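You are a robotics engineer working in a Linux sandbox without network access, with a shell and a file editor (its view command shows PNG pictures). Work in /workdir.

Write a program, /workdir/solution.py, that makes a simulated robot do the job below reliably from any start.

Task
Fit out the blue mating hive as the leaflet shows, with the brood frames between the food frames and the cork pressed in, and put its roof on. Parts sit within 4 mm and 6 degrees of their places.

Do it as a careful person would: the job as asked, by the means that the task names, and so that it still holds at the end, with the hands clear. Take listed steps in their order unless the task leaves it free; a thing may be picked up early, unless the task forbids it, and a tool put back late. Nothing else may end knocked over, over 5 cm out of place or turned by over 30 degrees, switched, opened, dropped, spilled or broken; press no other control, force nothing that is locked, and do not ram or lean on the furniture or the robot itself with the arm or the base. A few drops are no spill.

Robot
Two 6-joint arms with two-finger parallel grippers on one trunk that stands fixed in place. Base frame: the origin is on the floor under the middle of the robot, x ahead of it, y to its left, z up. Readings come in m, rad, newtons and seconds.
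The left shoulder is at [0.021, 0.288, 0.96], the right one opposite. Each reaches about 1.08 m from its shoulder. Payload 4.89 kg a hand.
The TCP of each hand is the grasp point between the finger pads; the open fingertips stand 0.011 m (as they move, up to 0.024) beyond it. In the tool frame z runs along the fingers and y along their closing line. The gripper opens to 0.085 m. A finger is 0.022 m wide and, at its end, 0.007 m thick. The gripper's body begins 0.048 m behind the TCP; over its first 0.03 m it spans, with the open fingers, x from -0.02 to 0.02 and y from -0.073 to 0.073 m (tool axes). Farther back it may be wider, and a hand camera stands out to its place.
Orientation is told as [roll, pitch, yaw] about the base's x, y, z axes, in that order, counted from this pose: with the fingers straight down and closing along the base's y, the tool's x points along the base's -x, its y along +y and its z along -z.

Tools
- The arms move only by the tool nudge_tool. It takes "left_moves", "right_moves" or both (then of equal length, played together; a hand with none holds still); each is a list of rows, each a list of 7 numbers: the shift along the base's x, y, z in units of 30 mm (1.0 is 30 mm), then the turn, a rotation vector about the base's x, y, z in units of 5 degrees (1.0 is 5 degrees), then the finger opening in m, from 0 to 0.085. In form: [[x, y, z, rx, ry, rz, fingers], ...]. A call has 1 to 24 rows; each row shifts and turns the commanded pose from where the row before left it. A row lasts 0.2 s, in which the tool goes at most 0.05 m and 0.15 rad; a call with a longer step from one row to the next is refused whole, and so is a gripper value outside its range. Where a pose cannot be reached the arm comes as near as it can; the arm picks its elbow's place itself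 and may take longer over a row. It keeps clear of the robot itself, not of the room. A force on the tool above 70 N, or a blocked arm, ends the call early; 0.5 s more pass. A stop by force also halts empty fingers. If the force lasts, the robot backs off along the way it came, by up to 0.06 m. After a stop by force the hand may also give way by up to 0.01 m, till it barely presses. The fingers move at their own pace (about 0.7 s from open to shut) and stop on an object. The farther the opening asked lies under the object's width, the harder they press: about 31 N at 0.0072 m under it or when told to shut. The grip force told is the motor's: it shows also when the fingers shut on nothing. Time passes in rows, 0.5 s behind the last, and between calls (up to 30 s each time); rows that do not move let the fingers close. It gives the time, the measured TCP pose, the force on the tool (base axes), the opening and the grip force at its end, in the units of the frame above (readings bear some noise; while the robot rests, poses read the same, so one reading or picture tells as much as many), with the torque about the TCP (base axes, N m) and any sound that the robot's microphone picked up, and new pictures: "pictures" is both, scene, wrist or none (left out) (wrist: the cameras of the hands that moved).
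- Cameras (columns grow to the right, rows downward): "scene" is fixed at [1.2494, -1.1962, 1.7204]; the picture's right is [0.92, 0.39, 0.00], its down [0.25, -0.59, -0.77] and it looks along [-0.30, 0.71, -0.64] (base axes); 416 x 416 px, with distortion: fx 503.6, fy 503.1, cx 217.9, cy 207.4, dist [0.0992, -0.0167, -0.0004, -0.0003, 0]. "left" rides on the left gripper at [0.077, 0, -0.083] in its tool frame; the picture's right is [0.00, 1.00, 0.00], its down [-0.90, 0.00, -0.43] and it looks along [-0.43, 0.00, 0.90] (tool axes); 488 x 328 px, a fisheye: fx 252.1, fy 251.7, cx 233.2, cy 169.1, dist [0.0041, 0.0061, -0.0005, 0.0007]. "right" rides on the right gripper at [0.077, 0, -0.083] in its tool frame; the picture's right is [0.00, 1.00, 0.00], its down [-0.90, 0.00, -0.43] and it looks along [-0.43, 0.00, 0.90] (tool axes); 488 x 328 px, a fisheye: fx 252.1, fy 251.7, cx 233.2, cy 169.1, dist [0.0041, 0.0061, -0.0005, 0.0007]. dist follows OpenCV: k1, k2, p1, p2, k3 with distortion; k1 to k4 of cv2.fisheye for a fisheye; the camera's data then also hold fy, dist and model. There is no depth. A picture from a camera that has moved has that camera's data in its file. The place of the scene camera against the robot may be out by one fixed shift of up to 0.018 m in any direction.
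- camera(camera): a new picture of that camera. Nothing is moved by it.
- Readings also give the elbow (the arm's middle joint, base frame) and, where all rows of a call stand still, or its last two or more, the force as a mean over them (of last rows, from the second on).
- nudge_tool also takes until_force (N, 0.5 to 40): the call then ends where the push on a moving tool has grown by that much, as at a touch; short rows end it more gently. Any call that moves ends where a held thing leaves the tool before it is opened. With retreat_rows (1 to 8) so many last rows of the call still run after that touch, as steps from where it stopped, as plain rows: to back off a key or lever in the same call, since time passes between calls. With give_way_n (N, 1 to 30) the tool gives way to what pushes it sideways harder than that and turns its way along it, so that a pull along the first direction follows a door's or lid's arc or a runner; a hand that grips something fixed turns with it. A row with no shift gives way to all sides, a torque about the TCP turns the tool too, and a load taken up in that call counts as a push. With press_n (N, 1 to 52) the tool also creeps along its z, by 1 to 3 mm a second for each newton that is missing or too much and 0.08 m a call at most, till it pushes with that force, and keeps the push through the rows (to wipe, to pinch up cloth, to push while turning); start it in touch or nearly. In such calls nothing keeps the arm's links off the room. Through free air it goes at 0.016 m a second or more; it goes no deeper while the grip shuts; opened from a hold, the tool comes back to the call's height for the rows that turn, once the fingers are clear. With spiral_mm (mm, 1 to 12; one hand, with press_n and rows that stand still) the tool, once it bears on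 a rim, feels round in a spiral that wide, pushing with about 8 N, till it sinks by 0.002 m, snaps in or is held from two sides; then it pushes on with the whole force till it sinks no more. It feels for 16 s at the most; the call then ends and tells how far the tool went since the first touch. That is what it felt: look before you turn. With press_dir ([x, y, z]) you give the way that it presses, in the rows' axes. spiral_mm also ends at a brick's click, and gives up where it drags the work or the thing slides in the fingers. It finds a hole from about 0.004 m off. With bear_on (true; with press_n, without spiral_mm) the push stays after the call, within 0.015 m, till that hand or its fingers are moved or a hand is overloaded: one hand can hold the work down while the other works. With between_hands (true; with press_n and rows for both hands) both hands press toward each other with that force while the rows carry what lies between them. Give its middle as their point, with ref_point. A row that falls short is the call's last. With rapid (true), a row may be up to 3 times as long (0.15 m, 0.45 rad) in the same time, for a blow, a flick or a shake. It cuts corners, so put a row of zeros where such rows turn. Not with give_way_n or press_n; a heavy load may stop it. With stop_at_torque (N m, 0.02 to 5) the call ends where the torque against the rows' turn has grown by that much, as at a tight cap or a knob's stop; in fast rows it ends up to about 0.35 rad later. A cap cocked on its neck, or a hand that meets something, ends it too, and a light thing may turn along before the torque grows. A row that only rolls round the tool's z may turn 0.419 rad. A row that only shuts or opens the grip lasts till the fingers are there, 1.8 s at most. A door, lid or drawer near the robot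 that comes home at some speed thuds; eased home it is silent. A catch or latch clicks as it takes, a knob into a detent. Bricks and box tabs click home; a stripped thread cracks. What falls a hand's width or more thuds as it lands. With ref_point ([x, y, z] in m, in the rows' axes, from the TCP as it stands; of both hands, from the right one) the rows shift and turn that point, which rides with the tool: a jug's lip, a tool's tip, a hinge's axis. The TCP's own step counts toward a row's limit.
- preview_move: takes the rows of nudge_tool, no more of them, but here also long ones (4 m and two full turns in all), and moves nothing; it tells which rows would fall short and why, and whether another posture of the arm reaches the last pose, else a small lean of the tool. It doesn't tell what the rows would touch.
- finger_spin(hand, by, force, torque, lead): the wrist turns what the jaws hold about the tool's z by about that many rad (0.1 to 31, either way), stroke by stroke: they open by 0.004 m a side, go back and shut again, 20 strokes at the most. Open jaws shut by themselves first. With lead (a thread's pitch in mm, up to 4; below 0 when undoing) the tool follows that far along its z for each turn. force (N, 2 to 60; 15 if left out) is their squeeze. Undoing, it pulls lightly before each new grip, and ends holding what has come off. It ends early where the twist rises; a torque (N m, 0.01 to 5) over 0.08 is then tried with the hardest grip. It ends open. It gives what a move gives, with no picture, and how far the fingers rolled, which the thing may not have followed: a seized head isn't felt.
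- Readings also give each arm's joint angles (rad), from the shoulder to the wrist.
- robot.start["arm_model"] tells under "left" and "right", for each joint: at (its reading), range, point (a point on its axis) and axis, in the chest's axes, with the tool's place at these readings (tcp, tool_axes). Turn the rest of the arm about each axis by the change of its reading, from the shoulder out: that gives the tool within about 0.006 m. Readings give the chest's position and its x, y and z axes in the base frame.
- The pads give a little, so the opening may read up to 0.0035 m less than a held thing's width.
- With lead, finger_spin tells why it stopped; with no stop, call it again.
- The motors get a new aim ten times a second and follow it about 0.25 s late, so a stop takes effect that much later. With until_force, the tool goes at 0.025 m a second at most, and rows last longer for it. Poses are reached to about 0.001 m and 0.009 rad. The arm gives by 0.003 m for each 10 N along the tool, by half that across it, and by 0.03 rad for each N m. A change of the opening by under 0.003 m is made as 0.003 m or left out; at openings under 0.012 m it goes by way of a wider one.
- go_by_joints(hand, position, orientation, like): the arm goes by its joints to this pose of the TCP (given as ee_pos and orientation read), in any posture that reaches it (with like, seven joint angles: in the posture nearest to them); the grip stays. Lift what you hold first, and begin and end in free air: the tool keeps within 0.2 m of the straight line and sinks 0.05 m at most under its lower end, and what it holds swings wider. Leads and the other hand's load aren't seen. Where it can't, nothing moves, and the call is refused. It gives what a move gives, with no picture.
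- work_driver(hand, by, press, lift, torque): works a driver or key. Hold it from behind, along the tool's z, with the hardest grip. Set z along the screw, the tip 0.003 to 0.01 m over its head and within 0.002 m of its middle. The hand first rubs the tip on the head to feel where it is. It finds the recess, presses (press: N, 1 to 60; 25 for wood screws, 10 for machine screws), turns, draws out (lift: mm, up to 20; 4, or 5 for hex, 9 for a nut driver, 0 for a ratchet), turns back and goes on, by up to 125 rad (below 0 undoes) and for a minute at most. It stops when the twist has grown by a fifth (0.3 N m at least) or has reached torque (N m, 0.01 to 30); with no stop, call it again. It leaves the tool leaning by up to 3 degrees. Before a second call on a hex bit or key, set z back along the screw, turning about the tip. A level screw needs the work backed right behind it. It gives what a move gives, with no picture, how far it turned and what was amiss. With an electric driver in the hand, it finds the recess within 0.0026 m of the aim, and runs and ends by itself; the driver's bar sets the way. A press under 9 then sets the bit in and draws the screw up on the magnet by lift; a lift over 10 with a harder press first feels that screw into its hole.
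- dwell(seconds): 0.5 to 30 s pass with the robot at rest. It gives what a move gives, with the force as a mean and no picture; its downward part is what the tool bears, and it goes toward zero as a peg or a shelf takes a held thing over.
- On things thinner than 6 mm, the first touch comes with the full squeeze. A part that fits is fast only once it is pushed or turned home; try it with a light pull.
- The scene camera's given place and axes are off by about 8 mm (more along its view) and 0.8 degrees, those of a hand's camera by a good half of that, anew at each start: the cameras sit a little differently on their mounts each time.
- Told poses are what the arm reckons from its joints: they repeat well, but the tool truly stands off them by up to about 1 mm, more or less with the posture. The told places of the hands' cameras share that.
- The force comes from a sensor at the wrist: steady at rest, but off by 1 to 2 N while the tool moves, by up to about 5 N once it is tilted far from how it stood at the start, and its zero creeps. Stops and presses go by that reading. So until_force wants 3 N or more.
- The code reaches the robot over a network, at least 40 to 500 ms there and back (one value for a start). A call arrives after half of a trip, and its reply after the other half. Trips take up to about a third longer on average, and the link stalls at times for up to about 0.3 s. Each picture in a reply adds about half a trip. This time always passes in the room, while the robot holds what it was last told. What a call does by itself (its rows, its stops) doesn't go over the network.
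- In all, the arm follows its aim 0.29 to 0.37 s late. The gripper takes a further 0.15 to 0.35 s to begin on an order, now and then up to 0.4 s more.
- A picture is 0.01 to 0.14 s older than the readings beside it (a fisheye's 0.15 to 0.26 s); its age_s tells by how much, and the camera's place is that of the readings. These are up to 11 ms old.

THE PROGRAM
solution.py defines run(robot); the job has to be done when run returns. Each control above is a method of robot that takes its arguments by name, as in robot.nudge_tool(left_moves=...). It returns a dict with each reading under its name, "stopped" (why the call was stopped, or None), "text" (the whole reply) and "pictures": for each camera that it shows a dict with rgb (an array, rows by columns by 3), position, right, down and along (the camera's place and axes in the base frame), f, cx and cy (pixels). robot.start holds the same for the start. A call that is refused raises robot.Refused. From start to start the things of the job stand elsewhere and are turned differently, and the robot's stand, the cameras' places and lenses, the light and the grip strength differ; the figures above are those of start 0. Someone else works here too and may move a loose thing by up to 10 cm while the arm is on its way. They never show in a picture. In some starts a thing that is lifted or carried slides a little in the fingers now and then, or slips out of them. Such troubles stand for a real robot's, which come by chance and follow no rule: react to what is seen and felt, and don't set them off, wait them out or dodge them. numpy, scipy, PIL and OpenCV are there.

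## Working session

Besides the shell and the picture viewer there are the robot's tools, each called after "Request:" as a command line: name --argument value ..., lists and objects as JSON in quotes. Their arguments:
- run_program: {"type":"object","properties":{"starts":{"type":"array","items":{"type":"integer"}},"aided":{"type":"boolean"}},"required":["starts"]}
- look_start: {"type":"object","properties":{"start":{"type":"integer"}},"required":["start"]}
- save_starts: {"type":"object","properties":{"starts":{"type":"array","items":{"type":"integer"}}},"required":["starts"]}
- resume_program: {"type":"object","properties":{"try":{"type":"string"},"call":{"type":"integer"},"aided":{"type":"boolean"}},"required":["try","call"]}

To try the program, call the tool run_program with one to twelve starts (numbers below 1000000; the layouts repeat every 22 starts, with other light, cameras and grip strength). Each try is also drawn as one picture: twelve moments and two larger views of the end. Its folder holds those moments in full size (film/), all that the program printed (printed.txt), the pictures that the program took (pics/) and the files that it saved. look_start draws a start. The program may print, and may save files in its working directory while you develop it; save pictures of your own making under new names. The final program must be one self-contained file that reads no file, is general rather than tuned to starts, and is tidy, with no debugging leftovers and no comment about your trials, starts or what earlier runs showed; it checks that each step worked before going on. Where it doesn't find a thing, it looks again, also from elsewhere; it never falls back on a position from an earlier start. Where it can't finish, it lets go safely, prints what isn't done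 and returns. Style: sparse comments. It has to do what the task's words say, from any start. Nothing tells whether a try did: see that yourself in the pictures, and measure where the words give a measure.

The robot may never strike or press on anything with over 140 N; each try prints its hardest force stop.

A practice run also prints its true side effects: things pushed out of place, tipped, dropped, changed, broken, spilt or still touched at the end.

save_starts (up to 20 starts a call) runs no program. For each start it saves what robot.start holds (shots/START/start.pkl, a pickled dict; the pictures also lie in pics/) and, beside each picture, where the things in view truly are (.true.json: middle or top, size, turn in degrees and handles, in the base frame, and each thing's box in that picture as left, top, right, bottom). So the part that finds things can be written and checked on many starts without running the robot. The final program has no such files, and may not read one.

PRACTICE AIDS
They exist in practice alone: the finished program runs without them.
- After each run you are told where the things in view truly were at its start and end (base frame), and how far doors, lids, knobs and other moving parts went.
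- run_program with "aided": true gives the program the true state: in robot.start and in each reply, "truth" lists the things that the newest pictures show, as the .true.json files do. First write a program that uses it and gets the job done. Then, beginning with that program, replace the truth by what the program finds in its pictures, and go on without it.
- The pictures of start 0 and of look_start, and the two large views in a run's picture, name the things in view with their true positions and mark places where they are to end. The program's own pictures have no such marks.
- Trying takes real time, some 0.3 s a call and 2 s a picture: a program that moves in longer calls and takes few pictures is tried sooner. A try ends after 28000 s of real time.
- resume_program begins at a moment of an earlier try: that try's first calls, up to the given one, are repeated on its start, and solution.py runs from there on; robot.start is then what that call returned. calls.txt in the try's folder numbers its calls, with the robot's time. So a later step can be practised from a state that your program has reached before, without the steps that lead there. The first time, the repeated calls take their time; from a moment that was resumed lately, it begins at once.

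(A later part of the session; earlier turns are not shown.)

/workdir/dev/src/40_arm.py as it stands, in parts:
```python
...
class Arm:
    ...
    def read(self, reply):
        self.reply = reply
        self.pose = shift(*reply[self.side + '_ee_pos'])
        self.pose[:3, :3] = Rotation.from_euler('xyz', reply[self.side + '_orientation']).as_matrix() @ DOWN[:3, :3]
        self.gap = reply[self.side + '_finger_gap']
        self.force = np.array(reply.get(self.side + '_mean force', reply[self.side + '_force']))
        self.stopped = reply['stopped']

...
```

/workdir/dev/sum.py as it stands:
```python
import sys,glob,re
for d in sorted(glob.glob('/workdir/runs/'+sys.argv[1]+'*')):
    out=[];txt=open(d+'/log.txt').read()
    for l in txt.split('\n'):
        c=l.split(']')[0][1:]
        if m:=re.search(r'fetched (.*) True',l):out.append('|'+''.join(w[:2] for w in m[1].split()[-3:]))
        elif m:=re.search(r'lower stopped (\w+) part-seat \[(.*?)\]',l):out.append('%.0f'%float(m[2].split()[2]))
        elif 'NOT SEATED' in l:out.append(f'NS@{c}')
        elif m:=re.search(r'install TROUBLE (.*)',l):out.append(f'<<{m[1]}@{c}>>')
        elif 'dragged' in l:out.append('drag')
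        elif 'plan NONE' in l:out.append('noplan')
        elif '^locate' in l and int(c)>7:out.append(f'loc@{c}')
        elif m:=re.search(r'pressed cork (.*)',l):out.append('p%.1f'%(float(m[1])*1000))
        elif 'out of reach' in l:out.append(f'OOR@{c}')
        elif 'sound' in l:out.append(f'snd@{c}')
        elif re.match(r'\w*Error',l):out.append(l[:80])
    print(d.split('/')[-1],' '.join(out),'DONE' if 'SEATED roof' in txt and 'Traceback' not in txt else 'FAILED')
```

```bash
cd /workdir; cat dev/src/60_job.py
```

```text
# ---------------------------------------------------------------- the job

class Job:
    FOUND = 0.15
    SLIPS = ((4, 0), (8, 0), (0, -6), (0, 6))
    LEANS = (-2, 2, *range(-50, 51, 5))
    DITHER = ((0, 0), (1.2, 0), (-1.2, 0), (0, 1.2), (0, -1.2), (2.4, 0), (-2.4, 0), (0, 2.4), (0, -2.4), (0, 0))

    def __init__(self, robot):
        self.robot = robot
        self.arm = Arm(robot, 'right')
        self.mount = np.eye(4)
        self.camera = inv(self.arm.pose) @ View(robot.start['pictures']['right']).told
        self.hand = Thing('hand', gripper(85), self.arm.pose)
        self.hive, self.rack = Thing('hive', HIVE, level=TABLE), Thing('rack', RACK, level=TABLE)
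        self.parts = leaflet(self.hive)
        self.held = self.source = None
        self.anchor = self.hive

    def others(self, *things):
        return [t for t in (self.hive, self.rack, *self.parts) if t.local is not None and t not in things]

    # -------- moving about

    def lifted(self, T, load=None):
        """The pose lifted till the hand and its load (points in the tool frame) pass over everything."""
        if load is None:
            load = apply(self.held.local, self.held.shape.corners) if self.held else np.empty((0, 3))
        top = max(thing.corners[:, 2].max() for thing in self.others(self.held)) + 0.02
        return shift(z=max(0, top - apply(T, np.r_[gripper(20).corners, load])[:, 2].min())) @ T

    def raised(self, T, load=None):
        """The same, but tilted outward a little where the arm would fall short up there."""
        axis = np.cross(unit(np.r_[(T[:3, 3] - self.arm.base)[:2], 0]), UP)
        for tilt in range(0, 15, 2):
            P = self.lifted(shift(*T[:3, 3]) @ turn(*axis * tilt * DEG) @ shift(*-T[:3, 3]) @ T, load)
            if self.arm.posture(P)[0] > Arm.SPARE:
                break
        return P

    def travel(self, T, **options):
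        """Up, over and down to the pose."""
        start, end = self.raised(self.arm.pose), self.raised(T)
        between = [self.arm.drawn_in(self.lifted(P)) for P in self.arm.line(start, end)]
        self.arm.move(start, *between, end, T, **options)
        if self.arm.stopped or norm((self.arm.pose - T)[:3, 3]) > 0.02:
            raise Trouble('the arm did not get where it was sent')

    def view(self):
        """The picture that came with the last move."""
        self.hand.pose = self.arm.pose
        fingers = Thing('hand', gripper(round(self.arm.gap / MM)), self.arm.pose)
        return View(self.arm.reply['pictures']['right'], self.mount, [fingers])

    def viewpoint(self, target, yaw, distance, lean=0.0):
        """A pose from which the camera looks at the target; the hand tilts outward where it must."""
        outward = unit(np.r_[(target - self.arm.base)[:2], 0])
        for tilt in range(0, 60, 5):
            T = turn(*np.cross(outward, UP) * tilt * DEG) @ hand(yaw, lean)
            T = self.lifted(shift(*(target - apply(T @ self.camera, [0, 0, distance]))) @ T)
            if self.arm.reaches(T):
                return T
        return None

    def look_from(self, *poses):
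        views = []
        for T in poses:
            if T is not None:
                self.travel(T, look=True)
                views.append(self.view())
        return views

    # -------- finding things

    def survey(self):
        """Finds the hive, calibrates the hand camera on it, and finds the rack and the parts."""
        Arm(self.robot, 'left').move(shift(0.42, 0.45, 1.2) @ hand())
        scene = [View(self.robot.start['pictures']['scene'])]
        for thing, shape in ((self.hive, HIVE), (self.rack, LOADED_RACK)):
            guesses = search(shape, shift(z=TABLE), scene, [], (0.7, -0.1), 0.7, count=6)
            thing.pose = upright(best_fit(Thing('', shape), guesses, scene, [], (30, 30, 10, 1, 1, 10))[0])
        views = self.calibrate()

        target = apply(self.rack.pose, [0, 0, 0.05])
        views += self.look_from(self.viewpoint(target, yaw_of(self.rack.pose) + np.pi / 2, 0.36, -20 * DEG))
        self.locate(self.rack, views[-1:], 0.15)
        for part in self.parts:
            self.locate(part, views if part.shape in (COVER, ROOF) else views[-1:], 0.5)

    def calibrate(self):
        hive = self.hive
        for _ in range(3):
            middle = apply(hive.pose, [0, 0, RIM * MM])
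            bearing = self.arm.posture(shift(*middle) @ hand())[2]
            views = self.look_from(*(self.viewpoint(middle, bearing + yaw * DEG, distance, lean * DEG) for yaw, distance, lean
                                     in ((-135, 0.3, -15), (-45, 0.22, -5), (45, 0.3, -10), (135, 0.22, -5))))
            guesses = [hive.pose] + [P for view in views for P in search(HIVE, shift(z=TABLE), [view], [], middle, 0.15, 1)]
            singles = [best_fit(hive, guesses, [view], [], (20, 20, 10, 1, 1, 10), reaches=(12, 6, 3)) for view in views]
            yaw = yaw_of(max(singles, key=lambda single: single[1])[0])
            middle = np.median([pose[:2, 3] for pose, _ in singles], 0)
            trials = []
            for flip in (0, np.pi):
                self.mount[:] = np.eye(4)
                found = fit(hive.at(shift(*middle, TABLE) @ turn(z=yaw + flip)), views, [],
                            (8, 8, 0.3, 0.1, 0.1, 8), (14, 8, 4, 3, 2), calibrate=True)
                trials.append(([agreement(found, [view]) for view in views], found.pose, self.mount.copy()))
            scores, hive.pose, self.mount[:] = max(trials, key=lambda trial: sum(trial[0]))
            if min(scores) > 0.3:
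                return views
        raise Trouble('the hive was not found')

    def match(self, thing, guesses, views):
        """Takes the best fit from these guesses as the thing's pose, if the pictures bear it out."""
        if thing.level is None:
            slack = (8, 8, 1.5 if thing.shape.round else 3, thing.sway, thing.sway, 6)
        else:
            slack = (1.5, 1.5, 0.5, 0.15, 0.15, 0.7) if thing.carrier else (8, 8, 1, 0.15, 0.15, 6)
        pose, score = best_fit(thing, guesses, views, self.others(thing), slack)
        if score > self.FOUND:
            thing.pose = pose
        return score > self.FOUND

    def refit(self, thing, views):
        """Brings a pose up to date where the thing has hardly moved; tells whether it is still there."""
        return self.match(thing, [thing.pose if thing.level is None else upright(thing.pose, thing.level)], views)

    def locate(self, thing, views, radius):
        """Searches the pictures for the thing, around where it was last seen."""
        others = self.others(thing)
        centre = (self.rack if thing.local is None and thing.shape not in (COVER, ROOF) else
                  self.hive if thing.local is None else thing).pose[:3, 3]
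        if thing.level is not None:
            guesses = search(thing.shape, shift(z=thing.level), views, [], centre, radius, 3)
            if thing is not self.rack:
                guesses = [P @ turn(z=np.pi * (abs(wrap(yaw_of(P) - yaw_of(thing.pose))) > np.pi / 2)) for P in guesses]
            return self.match(thing, guesses, views)
        if thing.shape in (FEEDER, EXCLUDER, BROOD, FOOD):
            guesses = [self.rack.pose @ mm(x, 54.5, RAIL) for x in RACK_SLOTS]
        elif thing.shape is SLIDE:
            guesses = [self.rack.pose @ mm(-21.5, -85, BOARD)]
        else:
            guesses = []
            for tilt in (0, 74) if thing.shape is HOLDER else (0,):
                rest = turn(y=tilt * DEG)
                floor = TABLE + 0.005 - apply(rest, thing.shape.corners)[:, 2].min()
                guesses += search(thing.shape, shift(z=floor) @ rest, views, others, centre, radius, 3)
            if thing.shape.round:
                on_board = [abs((inv(self.rack.pose) @ P)[:2, 3]).max() < 0.124 for P in guesses]
                guesses = [mm(z=BOARD * up - 5) @ P for P, up in zip(guesses, on_board)]
        return self.match(thing, [P for P in guesses if all(norm((P - t.pose)[:3, 3]) > 0.012 for t in others)], views)

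    def outlooks(self, thing):
        """Poses from which to look at the thing's last place, the best first."""
        middle = thing.corners.mean(0)
        distance = 0.22 + norm(thing.corners - middle).max() * 0.7
        skin = thing.shape.skin[::3]
        points, normals = apply(thing.pose, skin[:, :3]), skin[:, 3:6] @ thing.pose[:3, :3].T
        rated = []
        for k in range(4):
            T = self.viewpoint(middle, yaw_of(thing.pose) + (k + 0.5) * np.pi / 2, distance, 5 * DEG)
            if T is not None:
                eye = (T @ self.camera)[:3, 3]
                area = np.maximum((normals * unit(eye - points)).sum(1), 0)
                for other in self.others(self.held):
                    area[other.hides(eye, points)] = 0
                spin = abs(self.arm.posture(T)[1] - self.arm.posture(self.arm.pose)[1])
                rated.append((area.sum() * (1 - 0.04 * spin), T))
        return [T for _, T in sorted(rated, key=lambda pair: -pair[0])]

    def sweep(self):
        """Poses that look all round the rack and the hive."""
        for anchor, k in itertools.product((self.rack, self.hive), range(4)):
            side = anchor.pose @ turn(z=k * np.pi / 2)
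            yield self.viewpoint(apply(side, [-0.13, 0, 0]), yaw_of(side), 0.35, -15 * DEG)

    def find(self, thing):
        """Looks till the thing is seen; gives the picture that shows it."""
        for T in itertools.chain([] if thing.local is None else self.outlooks(thing)[:3], self.sweep()):
            for view in self.look_from(T):
                if thing.local is not None and self.refit(thing, [view]) or self.locate(thing, [view], 0.3):
                    return view
        raise Trouble(f'the {thing.name} was not found')

    # -------- planning a grip

    def clear(self, T, opening, things):
        """Whether the hand can come down to the pose."""
        shape = gripper(round(opening / MM), camera=True)
        wrist, _ = self.arm.wrist_joints(T)
        if apply(T, shape.corners)[:, 2].min() < TABLE + MM or wrist[:, 2].min() < TABLE + 0.07:
            return False
        return all(thing.shape.distance(apply(inv(thing.pose), wrist)).min() > 0.065
                   and all(Thing('hand', shape, shift(z=z) @ T).clearance(thing) > MM for z in (0, 0.015, 0.04))
                   for thing in things)

    def passable(self, T, load=None):
        return self.arm.reaches(T, shift(z=0.02) @ T, self.raised(T, load))

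    def plan(self, part, seats):
        """The most upright grip that works both where the part is and at one of the seats."""
        roll = self.arm.posture(self.arm.pose)[1]
        options = []
        for hold, lean in itertools.product(part.holds, self.LEANS):
            aim = mm(*hold.point) @ hand(hold.yaw * DEG, lean * DEG)
            pick = part.pose @ aim
            if tilt_of(pick @ DOWN) < 50 * DEG and abs(pick[2, 1]) < 0.3 and self.arm.reaches(pick, spare=-0.02):
                cost = hold.cost + tilt_of(pick @ DOWN) / DEG + abs(lean) + 0.3 * abs(self.arm.posture(pick)[1] - roll)
                outside = norm((part.base.pose @ seats[0] @ aim @ self.camera - self.hive.pose)[:2, 3])
                eye = (shift(z=0.045) @ pick @ self.camera)[:3, 3]
                hidden = sum(t.hides(eye, part.corners[::5]).mean() for t in (self.rack, self.hive)) * (part.shape in (LID, HOLDER, CORK))
                options.append((cost + 20 * outside + 60 * hidden, hold, aim))
        others = self.others(part)
        for _, hold, aim in sorted(options, key=lambda option: option[0]):
            width = hold.width * MM
            for depth in range(hold.depth, -1, -2):
                grasp = aim @ shift(z=depth * MM - fingertip(width))
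                load = apply(inv(grasp), part.shape.corners)
                if not (self.passable(part.pose @ grasp, load) and self.clear(part.pose @ grasp, width + 0.004, [part])
                        and self.clear(part.pose @ grasp, width + 0.014, others)):
                    continue
                for seat in seats:
                    place = part.base.pose @ part.entry(seat) @ grasp
                    straight = part.shape is SLIDE or self.arm.reaches(self.lifted(place, load))
                    if straight and self.passable(place, load) and self.clear(place, width + 0.008, others):
                        return Plan(grasp, width, seat)
        return None

    # -------- taking

    def lower(self, distance, step=0.0015):
        """Gently down; tells whether something stopped the hand."""
        self.arm.slide(-UP * distance, step=step, until_force=4)
        return bool(self.arm.stopped)

    def fetch(self, part, seats):
        """Takes the part with a grip that suits one of the seats; gives the plan, or None if there is none."""
        before = None
        for _ in range(4):
            first = self.find(part)
            stays = before is not None and norm((part.pose - before)[:2, 3]) < 0.003
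            plan = self.plan(part, seats)
            if plan is None:
                return None
            before = part.pose
            self.travel(shift(z=0.045) @ part.pose @ plan.grasp, grip=plan.width + 0.014, look=True)
            second = self.view()
            if not (self.refit(part, [second]) or stays) or norm((part.pose - before)[:2, 3]) > 0.008:
                continue
            self.refit(part, [first, second])
            target = part.pose @ plan.grasp
            self.arm.move(shift(z=0.03) @ target)
            self.arm.move(shift(z=0.03) @ target)
            if self.lower(self.arm.pose[2, 3] - target[2, 3], step=0.003):
                continue
            self.arm.fingers(max(0.0, plan.width - 0.012))
            if abs(self.arm.gap - plan.width) < 0.004 and self.arm.gap > MM:
                self.hand.pose, self.source = self.arm.pose, part.pose
                part.ride(self.hand)
                part.local, part.level, self.held = inv(plan.grasp), None, part
                self.arm.slide(UP * 0.03, step=0.01)
                return plan
            self.arm.fingers(plan.width + 0.014)
        raise Trouble(f'the {part.name} could not be gripped')

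    def check_hold(self, view, plan):
        """Measures how the part sits between the fingers, which leave it free to slide and to swing."""
        part = self.held
        if self.arm.gap < plan.width - 0.005 or self.arm.gap < MM:
            raise Trouble(f'the {part.name} left the fingers')
        pads = shift(z=fingertip(plan.width) - 0.005)
        pivot = plan.grasp @ pads
        slack = (1.5, 1, 1.2, 1, 0.8, 0.01 if part.shape.round else 0.7)
        slipped = [part.pose @ pivot @ mm(z=sink) @ turn(y=swing * DEG) @ inv(pivot) for sink, swing in self.SLIPS]
        (pose, score), (other, rival) = (best_fit(part, guesses, [view], self.others(part), slack, pivot=pivot)
                                         for guesses in ([part.pose], slipped))
        if max(score, rival) > self.FOUND:
            part.pose = other if rival > 1.1 * score + 0.02 else pose

    # -------- placing

    def aim(self, part, plan, rise, aside=(0, 0)):
        """The tool pose that holds the part this far over its place. With the slide, the hand leans clear of the wall."""
        for lean in range(10 if part.shape is SLIDE else 1):
            T = part.entry(plan.seat) @ turn(x=lean * DEG) @ inv(part.local)
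            if part.shape is not SLIDE or Thing('hand', gripper(28), self.hive.pose @ T).clearance(self.hive) > 0.5 * MM:
                break
        return shift(z=rise) @ part.base.pose @ mm(*aside) @ T

    def glance(self, T, thing):
        """A pose near this one from which the camera sees much of the thing, past what the hand holds."""
        self.arm.send([], look=True)
        view, points = self.view(), apply(thing.pose, thing.shape.edges[::3, :3])
        rated = []
        for x, y, z in itertools.product((-0.06, -0.03, 0), (-0.2, -0.1, 0, 0.1, 0.2), (0, 0.06)):
            P = self.raised(shift(z=z) @ T @ shift(x, y))
            if self.arm.reaches(P):
                seen = view.moved(P @ inv(self.arm.pose)).shows(points, thing, [self.held.at(P @ self.held.local)])
                rated.append((seen.sum(), P))
        return max(rated, key=lambda pair: pair[0], default=(0, T))[1]

    def sight(self, part, plan):
        """From the last picture, updates the held part and its base."""
        view = self.view()
        self.check_hold(view, plan)
        if not (self.refit(self.anchor, [view]) or self.locate(self.anchor, [view], 0.15)):
            raise Trouble('the hive is not in sight')
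        if part.base is not self.anchor:
            self.refit(part.base, [view])

    def trim(self, part, target):
        """Goes to the tool pose, with the part's origin as near to its aim as the arm steps."""
        self.arm.move(target)
        for _ in range(3):
            error = (target @ part.local - self.arm.pose @ part.local)[:3, 3] * [1, 1, 0]
            if abs(error).max() < 0.55 * MM:
                break
            self.arm.slide(np.rint(error / MM) * MM)

    def place(self, part, plan):
        bulky = part.shape in (COVER, ROOF)
        rise = part.mouth
        above = self.raised(self.aim(part, plan, rise))
        self.travel(self.glance(above, self.anchor) if bulky else above, look=True)
        self.sight(part, plan)
        off_wall = -4 * (part.shape is SLIDE)
        self.arm.move(self.raised(self.aim(part, plan, rise, (0, 3 * off_wall))))
        self.arm.move(self.aim(part, plan, rise, (0, off_wall)), step=0.02, until_force=6)
        if self.arm.stopped:
            raise Trouble(f'the {part.name} met something on its way in')
        for aside in self.DITHER:
            self.arm.send([], look=True)
            if bulky:
                self.check_hold(self.view(), plan)
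            else:
                self.sight(part, plan)
            on_rim = part.shape is SLIDE or rise > 0.02
            self.trim(part, self.aim(part, plan, rise, aside[::-1] if on_rim else aside))
            self.lower(rise + (0.0 if part.shape is SLIDE else 0.012))
            height = (self.arm.pose @ part.local - self.aim(part, plan, 0) @ part.local)[2, 3]
            if height < part.leeway:
                return self.let_go()
            rise = height + 0.005
            self.arm.slide(UP * 0.005)
        raise Trouble(f'the {part.name} does not go in')

    def let_go(self):
        self.hand.pose = self.arm.pose
        self.held.ride(None)
        self.held = None
        self.arm.fingers(min(self.arm.gap + 0.008, 0.085))
        self.arm.slide(UP * 0.05, step=0.015)

    def put_back(self):
        """Frees the hand: what it still holds goes back to where it was taken from."""
        if self.held and self.arm.gap > self.arm.grip + 0.002 and 'left the tool' not in (self.arm.stopped or ''):
            T = self.source @ inv(self.held.local)
            self.travel(self.raised(T))
            self.lower(self.arm.pose[2, 3] - T[2, 3] + 0.005, step=0.003)
        if self.held:
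            self.let_go()

    def seated(self, part):
        """Whether the part is seen to sit in its place; in doubt, it is looked at from elsewhere too."""
        part.ride(part.base)
        guesses = [inv(part.base.pose) @ part.nearest_seat(), part.local]
        views = []
        for T in [self.arm.pose] * (part.shape not in (COVER, ROOF)) + self.outlooks(part)[:2]:
            views += self.look_from(T)
            self.refit(self.anchor, views)
            if self.match(part, [part.base.pose @ guess for guess in guesses], views) and part.miss() < 0.0045:
                part.level = part.nearest_seat()[2, 3]
                part.pose = upright(part.pose, part.level)
                return True
        return False

    def press(self, part):
        """Pushes the part home with the shut fingertips."""
        top = apply(part.pose, [0, 0, part.shape.corners[:, 2].max()])
        self.arm.move(shift(*top + UP * 0.02) @ hand(yaw_of(self.arm.pose @ DOWN)) @ shift(z=-fingertip(0)), grip=0.0)
        self.arm.fingers(0.0)
        above = self.arm.pose
        heights = []
        for aside in (0, 0.03):
            self.arm.move(shift(*self.hive.pose[:3, 1] * aside) @ above)
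            self.lower(0.04)
            if not aside:
                self.arm.send([], hold=8, press_n=40)
                self.arm.slide(UP * 0.02, step=0.005)
                self.lower(0.03)
            heights.append(self.arm.pose[2, 3])
            self.arm.slide(UP * 0.03, step=0.01)
        self.arm.slide(UP * 0.03)
        self.arm.fingers(0.05)
        return heights[0] - heights[1]

    def draw_nearer(self, part):
        """Slides a part that is out of reach toward the robot, under the shut fingertips."""
        inward = unit(np.r_[(self.arm.base - part.pose[:3, 3])[:2], 0])
        ways = [apply(turn(z=angle * DEG), 0.06 * inward) for angle in (0, 20, -20, 40, -40, 60, -60)]
        way = next((w for w in ways if all(part.at(shift(*w) @ part.pose).clearance(t) > 0.015 for t in self.others(part))), None)
        top = part.shape.edges[np.argmax(norm(part.shape.edges[:, :2]) + part.shape.edges[:, 2]), 2]
        for tilt, reach, angle in itertools.product(range(0, 41, 5), (0.03, 0.045), range(0, 360, 30)):
            spot = apply(part.pose, [reach * np.cos(angle * DEG), reach * np.sin(angle * DEG), top])
            T = shift(*spot + UP * 0.012) @ hand(np.arctan2(-inward[1], -inward[0]), -tilt * DEG) @ shift(z=-fingertip(0))
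            if way is not None and self.passable(T) and self.clear(T, 0.0, self.others()) and self.clear(shift(*way) @ T, 0.0, self.others(part)):
                self.travel(T, grip=0.0)
                self.arm.fingers(0.0)
                self.lower(0.02)
                self.arm.send([(way * 0, way * 0)] * 3 + [(way / 12, way * 0)] * 12, press_n=13, press_dir=[0, 0, -1])
                self.arm.slide(UP * 0.05, step=0.01)
                part.pose = shift(*way) @ part.pose
                return
        raise Trouble(f'the {part.name} is out of reach')

    def install(self, part):
        plan = self.fetch(part, part.seats())
        if plan is None and part.shape is COVER:
            plan = self.fetch(part, [part.seat @ turn(z=k * np.pi / 12) for k in range(24)])
            self.place(part, plan)
            part.ride(self.hive)
            plan = self.fetch(part, part.seats())
        for _ in range(3):
            if plan is None and part.shape is ROOF:
                self.draw_nearer(part)
                plan = self.fetch(part, part.seats())
        if plan is None:
            raise Trouble(f'no grip reaches the {part.name}')
        self.place(part, plan)
        if part.shape is CORK:
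            self.press(part)
        if not self.seated(part):
            raise Trouble(f'the {part.name} does not sit right')
        if part.shape is COVER:
            part.ride(None)
            self.hive.ride(part)
            self.anchor = part

    def fit_out(self, part):
        for tries_left in (2, 1, 0):
            try:
                return self.install(part)
            except Trouble:
                self.put_back()
                if not tries_left:
                    raise


def run(robot):
    job = Job(robot)
    job.survey()
    for part in job.parts:
        job.fit_out(part)
```

```bash
cd /workdir; python3 dev/sum.py 018; ls runs | tail -30
```

```text
018_start0 |ensl 24 |fe -0 |feli 1 |quex 0 |fibrfr -0 |sebrfr 29 28 5 0 |fifofr 1 |sefofr 4 1 |inco 1 |quceho -2 |co 1 p12.4 noplan OOR@243 <<the roof is out of reach@243>> noplan OOR@244 <<the roof is out of reach@244>> noplan OOR@245 <<the roof is out of reach@245>> OOR@   raise Trouble(f'the {part.name} is out of reach') OOR@run_path>.Trouble: the roof is out of reach FAILED
018_start1 |ensl 24 |fe -0 |feli 0 |quex 5 5 -1 |fibrfr 5 3 -0 |sebrfr 5 -0 |fifofr 6 4 4 5 0 |sefofr 5 0 noplan |inco 5 5 5 5 5 5 5 5 5 5 <<the inner cover does not go in@253>> -109 noplan noplan AttributeError: 'NoneType' object has no attribute 'seat' FAILED
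018_start10 |ensl 23 |fe 7 7 0 |feli 1 |quex -0 |fibrfr 5 0 |sebrfr 0 |fifofr 0 |sefofr 0 |inco -2 |quceho -1 |co 7 7 2 p12.2 noplan OOR@238 <<the roof is out of reach@238>> noplan OOR@239 <<the roof is out of reach@239>> noplan OOR@240 <<the roof is out of reach@240>> OOR@   raise Trouble(f'the {part.name} is out of reach') OOR@run_path>.Trouble: the roof is out of reach FAILED
018_start14 |ensl 24 |fe 0 |feli 1 |quex -0 |fibrfr -0 |sebrfr 5 6 5 6 0 |fifofr 0 |sefofr 1 |inco -0 |quceho -2 |co -0 p12.2 noplan OOR@239 <<the roof is out of reach@239>> noplan OOR@240 <<the roof is out of reach@240>> noplan OOR@241 <<the roof is out of reach@241>> OOR@   raise Trouble(f'the {part.name} is out of reach') OOR@run_path>.Trouble: the roof is out of reach FAILED
018_start17 |ensl 24 |fe 6 8 0 |feli 1 |quex 0 |fibrfr 5 0 |sebrfr 0 |fifofr 0 |sefofr 5 1 |inco 2 4 1 loc@191 loc@193 OOR@195 loc@197 OOR@198 <<the arm did not get where it was sent@199>> OOR@200 <<the arm did not get where it was sent@200>> OOR@201 <<the arm did not get where it was sent@201>> FAILED
018_start20 OOR@9 |ensl 24 |fe 6 6 0 noplan <<no grip reaches the feeder lid@52>> noplan <<no grip reaches the feeder lid@53>> noplan <<no grip reaches the feeder lid@54>> FAILED
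018_start3 |ensl 24 |fe 1 |feli 0 |quex 1 |fibrfr 5 1 |sebrfr 6 -1 |fifofr 1 |sefofr 5 0 |inco 1 |quceho -1 |co 1 p12.3 noplan OOR@236 <<the roof is out of reach@236>> noplan OOR@237 <<the roof is out of reach@237>> noplan OOR@238 <<the roof is out of reach@238>> OOR@   raise Trouble(f'the {part.name} is out of reach') OOR@run_path>.Trouble: the roof is out of reach FAILED
018_start7 |ensl <<it slipped out of the fingers@14>> OOR@16 loc@18 loc@19 loc@20 loc@22 loc@23 loc@24 loc@26 loc@28 loc@29 loc@31 loc@32 <<the entrance slide was not found@32>> loc@33 loc@34 loc@35 loc@37 loc@38 loc@39 loc@41 loc@43 loc@44 loc@46 loc@47 <<the entrance slide was not found@47>> FAILED
011_start128
011_start129
011_start130
011_start131
012_start15
013_start0
013_start10
013_start14
013_start15
014_start0
014_start10
014_start14
014_start15
015_start0
015_start10
015_start14
015_start15
016_start0
016_start10
016_start14
016_start15
017_start0
018_start0
018_start1
018_start10
018_start14
018_start17
018_start20
018_start3
018_start7
```

```bash
cd /workdir; cat dev/ev.py dev/z.py dev/v.py; tail -8 runs/018_start0/log.txt; tail -25 runs/018_start20/log.txt | cut -c1-220
```

```text
exec(open('/workdir/dev/show.py').read())
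np.set_printoptions(precision=1,suppress=True,linewidth=200,formatter={'float':lambda x:'%5.1f'%x})
TRUE={v:k for k,v in SH.items()}
def centre(t):return apply(t.pose,(t.shape.corners.max(0)+t.shape.corners.min(0))/2)
def terr(t,d):
    x=min(d['truth'][TRUE[t.shape]],key=lambda x:norm(np.array(x['centre'])-centre(t)))
    return centre(t)-x['centre'],x
def cases(pats,test):
    for pat in pats:
        for dr in sorted(glob.glob(f'/workdir/runs/{pat}')):
            if not glob.glob(dr+'/dumps.pkl'):continue
            r=Run(dr.split('/')[-1]);seen=set()
            for d in r.dumps:
                if test(d) and (d['npic'],d['tag']) not in seen:
                    seen.add((d['npic'],d['tag']));yield dr.split('/')[-1],r,d
exec(open('/workdir/dev/show.py').read())
# z.py run:call:names:x0,x1,y0,y1:zoom ...
ims=[]
for a in sys.argv[2:]:
    pat,call,names,bx,z=a.split(':');z=int(z);x0,x1,y0,y1=map(int,bx.split(','))
    r=Run(pat);d=r.get(int(call));T=r.things(d);v=r.view(d)
    ts=[t for n,t in T.items() if any(k in n for k in names.split(','))]+[v.hands[0]]*('hand' in names)
    v.rgb=255*(v.rgb/255)**.7
    im=draw(v,ts,list(T.values()),z=z,crop=False)[y0*z:y1*z,x0*z:x1*z].copy();cv2.putText(im,call,(3,14),0,.5,(0,255,0),1);ims.append(im)
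tile(ims,int(sys.argv[1]))
exec(open('/workdir/dev/show.py').read())
# usage: v.py cols run:call:names:zoom[:f|n] ...
ims=[]
for a in sys.argv[2:]:
    a=a.split(':');o=a[4] if len(a)>4 else ''
    ims.append(pic(Run(a[0]),int(a[1]),a[2].split(','),z=int(a[3]),crop='f' not in o,dots='n' not in o))
tile(ims,int(sys.argv[1]))
    ~~~~~~~~~~~~~~~~^^^^^^
  File "solution.py", line 1199, in g
    r = f(self, *a, **k)
  File "solution.py", line 1082, in draw_nearer
    raise Trouble(f'the {part.name} is out of reach')
<run_path>.Trouble: the roof is out of reach

[245] cpu 53.179790799
[53] fetched feeder lid False gap 10.8
[53] install TROUBLE no grip reaches the feeder lid
[53] put back
[54]   match feeder lid True score 0.63 at [ 603 -269  760] yaw -41.7 tilt 3.0 | err [ 2.5  0.6 -4.3] dyaw 0.3 truetilt 0
[54]   plan NONE feeder lid 1.1s
[54] fetched feeder lid False gap 10.8
[54] install TROUBLE no grip reaches the feeder lid
[54] put back
[54] Traceback (most recent call last):
  File "solution.py", line 1253, in run
    _run(Spy(robot))
    ~~~~^^^^^^^^^^^^
  File "solution.py", line 1121, in run
    job.fit_out(part)
    ~~~~~~~~~~~^^^^^^
  File "solution.py", line 1110, in fit_out
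    return self.install(part)
           ~~~~~~~~~~~~^^^^^^
  File "solution.py", line 1199, in g
    r = f(self, *a, **k)
  File "solution.py", line 1096, in install
    raise Trouble(f'no grip reaches the {part.name}')
<run_path>.Trouble: no grip reaches the feeder lid

[54] cpu 36.696670317
```

```bash
cd /workdir; cat dev/show.py; ls runs/018_start20 runs/018_start20/film | head -40; cat runs/018_start20/printed.txt | head; grep -n "lid" runs/018_start20/log.txt | head -8 | cut -c1-200; cat dev/truth.py; python3 -c "
import json,glob
f=sorted(glob.glob('shots/20/pics/*scene*.true.json'));print(f);print(open(f[0]).read()[:3000])"
```

```text
import sys,glob,json,importlib;sys.path.insert(0,'/workdir/dev');sys.path.insert(0,'/workdir')
import numpy as np,cv2
exec(open('/workdir/dev/src/10_head.py').read())
for f in sorted(glob.glob('/workdir/dev/src/[2-8]*.py')):exec(compile(open(f).read(),f,'exec'))
from cam import load
from truth import truth
def tile(ims,cols,out='/workdir/view/m.png'):
    H=max(i.shape[0] for i in ims);W=max(i.shape[1] for i in ims)
    rows=-(-len(ims)//cols);o=np.zeros((rows*H,cols*W,3),np.uint8)
    for k,i in enumerate(ims):o[k//cols*H:k//cols*H+i.shape[0],k%cols*W:k%cols*W+i.shape[1]]=i
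    cv2.imwrite(out,o)
SH={'hive body':HIVE,'frame feeder':FEEDER,'queen excluder':EXCLUDER,'food frame':FOOD,'brood frame':BROOD,'feeder lid':LID,'entrance slide':SLIDE,'inner cover':COVER,'queen cell holder':HOLDER,'hive roof':ROOF,'vent cork':CORK,'frame rack':RACK}
def tpose(t):
    s=SH[t['name']];c=(s.corners.max(0)+s.corners.min(0))/2
    if t['name']=='frame rack':c[:2]=0
    return shift(*t['centre'])@turn(z=t['yaw']*DEG)@shift(*-c)
CAM=np.eye(4);CAM[:3,:3]=np.array([[0,1,0],[-0.9025,0,-0.4307],[-0.4307,0,0.9025]]).T;CAM[:3,3]=0.077,0,-0.083
def view_of(path,mount=None,gap=85):
    p=load(path);v=View(p,mount)
    if 'scene' not in path:v.hands=[Thing('hand',gripper(gap),v.told@inv(CAM))]
    return v
def rundir(s):return sorted(glob.glob(f'/workdir/runs/01[01]_start{s}'))[0]
def survey(s,mount):return [view_of(f[:-4],mount) for f in sorted(glob.glob(rundir(s)+'/pics/*_right.png'))[1:]]
def things_of(s):
    out={}
    for t in sorted(truth(s%22),key=lambda t:t['centre'][0]):
        if t['name'] in SH:
            n=t['name']+('2' if t['name'] in out else '')
            out[n]=Thing(n,SH[t['name']],tpose(t));out[n].truth=t
    return out
def draw(view,things,others=(),z=3,pad=15,crop=True,dots=True):
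    im=cv2.resize(view.rgb[:,:,::-1].astype(np.uint8),None,fx=z,fy=z,interpolation=cv2.INTER_CUBIC);U=[]
    for t in things:
        E=t.shape.edges;P=apply(t.pose,E[:,:3]);R=t.pose[:3,:3];ray=P-view.pose[:3,3]
        n,m=E[:,6:9]@R.T,E[:,9:12]@R.T;a,b=(n*ray).sum(1)<0,(m*ray).sum(1)<0
        k=(a!=b)|a&((n*m).sum(1)<.7)
        h=view.hands
        if t in h:view.hands=[]
        k[k]=view.shows(P[k],t,[o for o in others if o.name!=t.name]);view.hands=h
        uv=(view.project(P[k])+.5)*z-.5;U.append(uv)
        for (u,v),o in zip(uv,(a!=b)[k]):
            if dots:im[int(round(v)):int(round(v))+2,int(round(u)):int(round(u))+2]=(255,0,255) if o else (0,255,255)
    U=np.concatenate(U)
    if crop and len(U):
        a=np.maximum(U.min(0)-pad*z,0).astype(int);b=(U.max(0)+pad*z).astype(int);im=im[a[1]:b[1],a[0]:b[0]]
    return im
def err(a,b):
    d=departure(inv(b)@a);return np.r_[d[:3]/MM,d[3:]/DEG]
np.set_printoptions(precision=2,suppress=True,linewidth=200)
import pickle
NAMES={p.name:p.shape for p in leaflet(None)};NAMES.update(hive=HIVE,rack=RACK)
class Run:
    def __init__(s,pat):
        s.dir=sorted(glob.glob(f'/workdir/runs/*{pat}'))[-1];s.dumps=pickle.load(open(s.dir+'/dumps.pkl','rb'))
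        s.pics=[(f[:-5],json.load(open(f))) for f in sorted(glob.glob(s.dir+'/pics/*_right.json'))]
    def get(s,call,tag=''):
        return [d for d in s.dumps if d['call']==call and tag in d['tag']][-1]
    def view(s,d):
        c=d['tool']@CAM
        if 'npic' in d:f=s.pics[d['npic']][0]
        else:f=min(s.pics,key=lambda p:norm(np.array(p[1]['position'])-c[:3,3])+norm(np.array(p[1]['right'])-c[:3,0]))[0]
        return view_of(f,d['mount'].copy(),round(d['gap']*1000))
    def things(s,d):return {n:Thing(n,NAMES[n],p) for n,p in d['poses'].items()}
def pic(run,call,names,z=3,pad=12,crop=True,dots=True):
    d=run.get(call);T=run.things(d);v=run.view(d)
    ts=[t for n,t in T.items() if any(k in n for k in names)]
    try:im=draw(v,ts,list(T.values()),z=z,pad=pad,crop=crop,dots=dots)
    except Exception:im=draw(v,ts,[],z=1,crop=False,dots=False)
    im=im.copy();cv2.putText(im,str(call),(3,14),0,.5,(0,255,0),1);return im
runs/018_start20:
calls.txt
dumps.pkl
film
film.png
log.txt
pics
printed.txt
solution.py

runs/018_start20/film:
00_0s.png
01_18s.png
02_34s.png
03_60s.png
04_74s.png
05_86s.png
06_98s.png
07_111s.png
08_127s.png
09_134s.png
10_150s.png
11_165s.png
EXC no grip reaches the feeder lid
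4:[7]   match entrance slide True score 0.72 at [ 499 -212  786] yaw -42.7 tilt 0.2 | err [-0.6  0.5  0.4] dyaw 0.3 truetilt 0
8:[7]   match feeder lid True score 0.65 at [ 600 -270  762] yaw -42.1 tilt 2.0 | err [ 0.3 -0.5 -2.2] dyaw -0.1 truetilt 0
29:[9]   match entrance slide True score 0.78 at [ 498 -212  786] yaw -43.2 tilt 0.1 | err [-1.7 -0.3  0.5] dyaw -0.2 truetilt 0
30:[9]   plan entrance slide w 28 grasp yaw 90 lean 0 tip [ 0. -7. 55.] seat yaw 0 0.3s
31:[11]   match entrance slide True score 0.77 at [ 499 -211  786] yaw -42.9 tilt 0.2 | err [-0.6  0.8 -0.3] dyaw 0.1 truetilt 0
32:[11]   match entrance slide True score 0.76 at [ 499 -212  787] yaw -43.0 tilt 0.4 | err [-1.4 -0.   1.5] dyaw -0.0 truetilt 0
33:[16] fetched entrance slide True gap 28.1
40:[25]   match entrance slide True score 0.68 at [ 834 -455  788] yaw 27.7 tilt 0.3 | err [-0.8 -0.  -0.1] dyaw -0.3 truetilt 0
import json,numpy as np
def truth(s):
    seen={}
    for c in ['scene','left','right']:
        for t in json.load(open(f'/workdir/shots/{s}/pics/000_{c}.true.json'))['things']:
            seen[(t['name'],tuple(t['centre']))]=t
    return list(seen.values())
if __name__=='__main__':
  import pickle
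  names=sorted({t['name'] for s in range(24) for t in truth(s)})
  print(names)
  for n in ['hive body','frame rack','feeder lid','queen cell holder','inner cover','hive roof','vent cork','entrance slide']:
    print('==',n)
    for s in range(24):
        T=truth(s)
        r=[t for t in T if t['name']=='frame rack'][0]
        a=np.radians(r['yaw']);R=np.array([[np.cos(a),np.sin(a)],[-np.sin(a),np.cos(a)]])
        for t in T:
            if t['name']==n:
                print(s,t['centre'],t['yaw'],t['tilt'],t['foot_top_z'],'rel',(R@(np.array(t['centre'][:2])-r['centre'][:2])).round(3),t['yaw']-r['yaw'],{k:v for k,v in t.items() if k not in('name','centre','yaw','tilt','foot_top_z','size','box')})
['shots/20/pics/000_scene.true.json']
{"time_s": 0.0, "things": [{"name": "hive body", "centre": [0.81, -0.406, 0.809], "size": [0.204, 0.158, 0.128], "yaw": 27.0, "tilt": 0, "foot_top_z": [0.745, 0.873], "box": [191, 180, 292, 275]}, {"name": "frame feeder", "centre": [0.681, -0.19, 0.813], "size": [0.038, 0.118, 0.068], "yaw": -43.0, "tilt": 0, "foot_top_z": [0.779, 0.847], "box": [180, 148, 219, 188]}, {"name": "queen excluder", "centre": [0.647, -0.158, 0.811], "size": [0.008, 0.118, 0.105], "yaw": -43.0, "tilt": 0, "foot_top_z": [0.759, 0.864], "box": [171, 141, 206, 183]}, {"name": "food frame", "centre": [0.536, -0.055, 0.814], "size": [0.02, 0.118, 0.1], "yaw": -43.0, "tilt": 0, "foot_top_z": [0.764, 0.864], "box": [136, 116, 173, 155]}, {"name": "brood frame", "centre": [0.593, -0.108, 0.814], "size": [0.02, 0.118, 0.1], "yaw": -43.0, "tilt": 0, "foot_top_z": [0.764, 0.864], "box": [152, 128, 191, 169]}, {"name": "brood frame", "centre": [0.622, -0.134, 0.814], "size": [0.02, 0.118, 0.1], "yaw": -43.0, "tilt": 0, "foot_top_z": [0.764, 0.864], "box": [161, 135, 199,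 175]}, {"name": "food frame", "centre": [0.565, -0.081, 0.814], "size": [0.02, 0.118, 0.1], "yaw": -43.0, "tilt": 0, "foot_top_z": [0.764, 0.864], "box": [144, 122, 182, 162]}, {"name": "feeder lid", "centre": [0.6, -0.27, 0.764], "size": [0.038, 0.092, 0.023], "yaw": 138.0, "tilt": 0, "foot_top_z": [0.753, 0.776], "box": [148, 189, 184, 212]}, {"name": "entrance slide", "centre": [0.5, -0.212, 0.786], "size": [0.04, 0.005, 0.066], "yaw": -43.0, "tilt": 0, "foot_top_z": [0.753, 0.819], "box": [128, 165, 138, 189]}, {"name": "inner cover", "centre": [0.932, -0.643, 0.765], "size": [0.204, 0.132, 0.025], "yaw": 132.0, "tilt": 0, "foot_top_z": [0.753, 0.778], "box": [239, 283, 349, 382]}, {"name": "queen cell holder", "centre": [0.562, -0.216, 0.769], "size": [0.02, 0.02, 0.032], "yaw": 61.0, "tilt": 0, "foot_top_z": [0.753, 0.785], "box": [152, 178, 159, 189]}, {"name": "hive roof", "centre": [1.093, -0.55, 0.782], "size": [0.223, 0.151, 0.058], "yaw": -57.0, "tilt": 0, "foot_top_z": [0.753, 0.811], "box": [308, 247, 431, 355]}, {"name": "vent cork", "centre": [0.467, -0.133, 0.762], "size": [0.03, 0.03, 0.019], "yaw": -43.0, "tilt": 0, "foot_top_z": [0.753, 0.772], "box": [122, 159, 133, 169]}, {"name": "frame rack", "centre": [0.574, -0.165, 0.795], "size": [0.25, 0.25, 0.1], "yaw": -43.0, "tilt": 0, "foot_top_z": [0.745, 0.845], "box": [101, 114, 226, 222]}]}
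```

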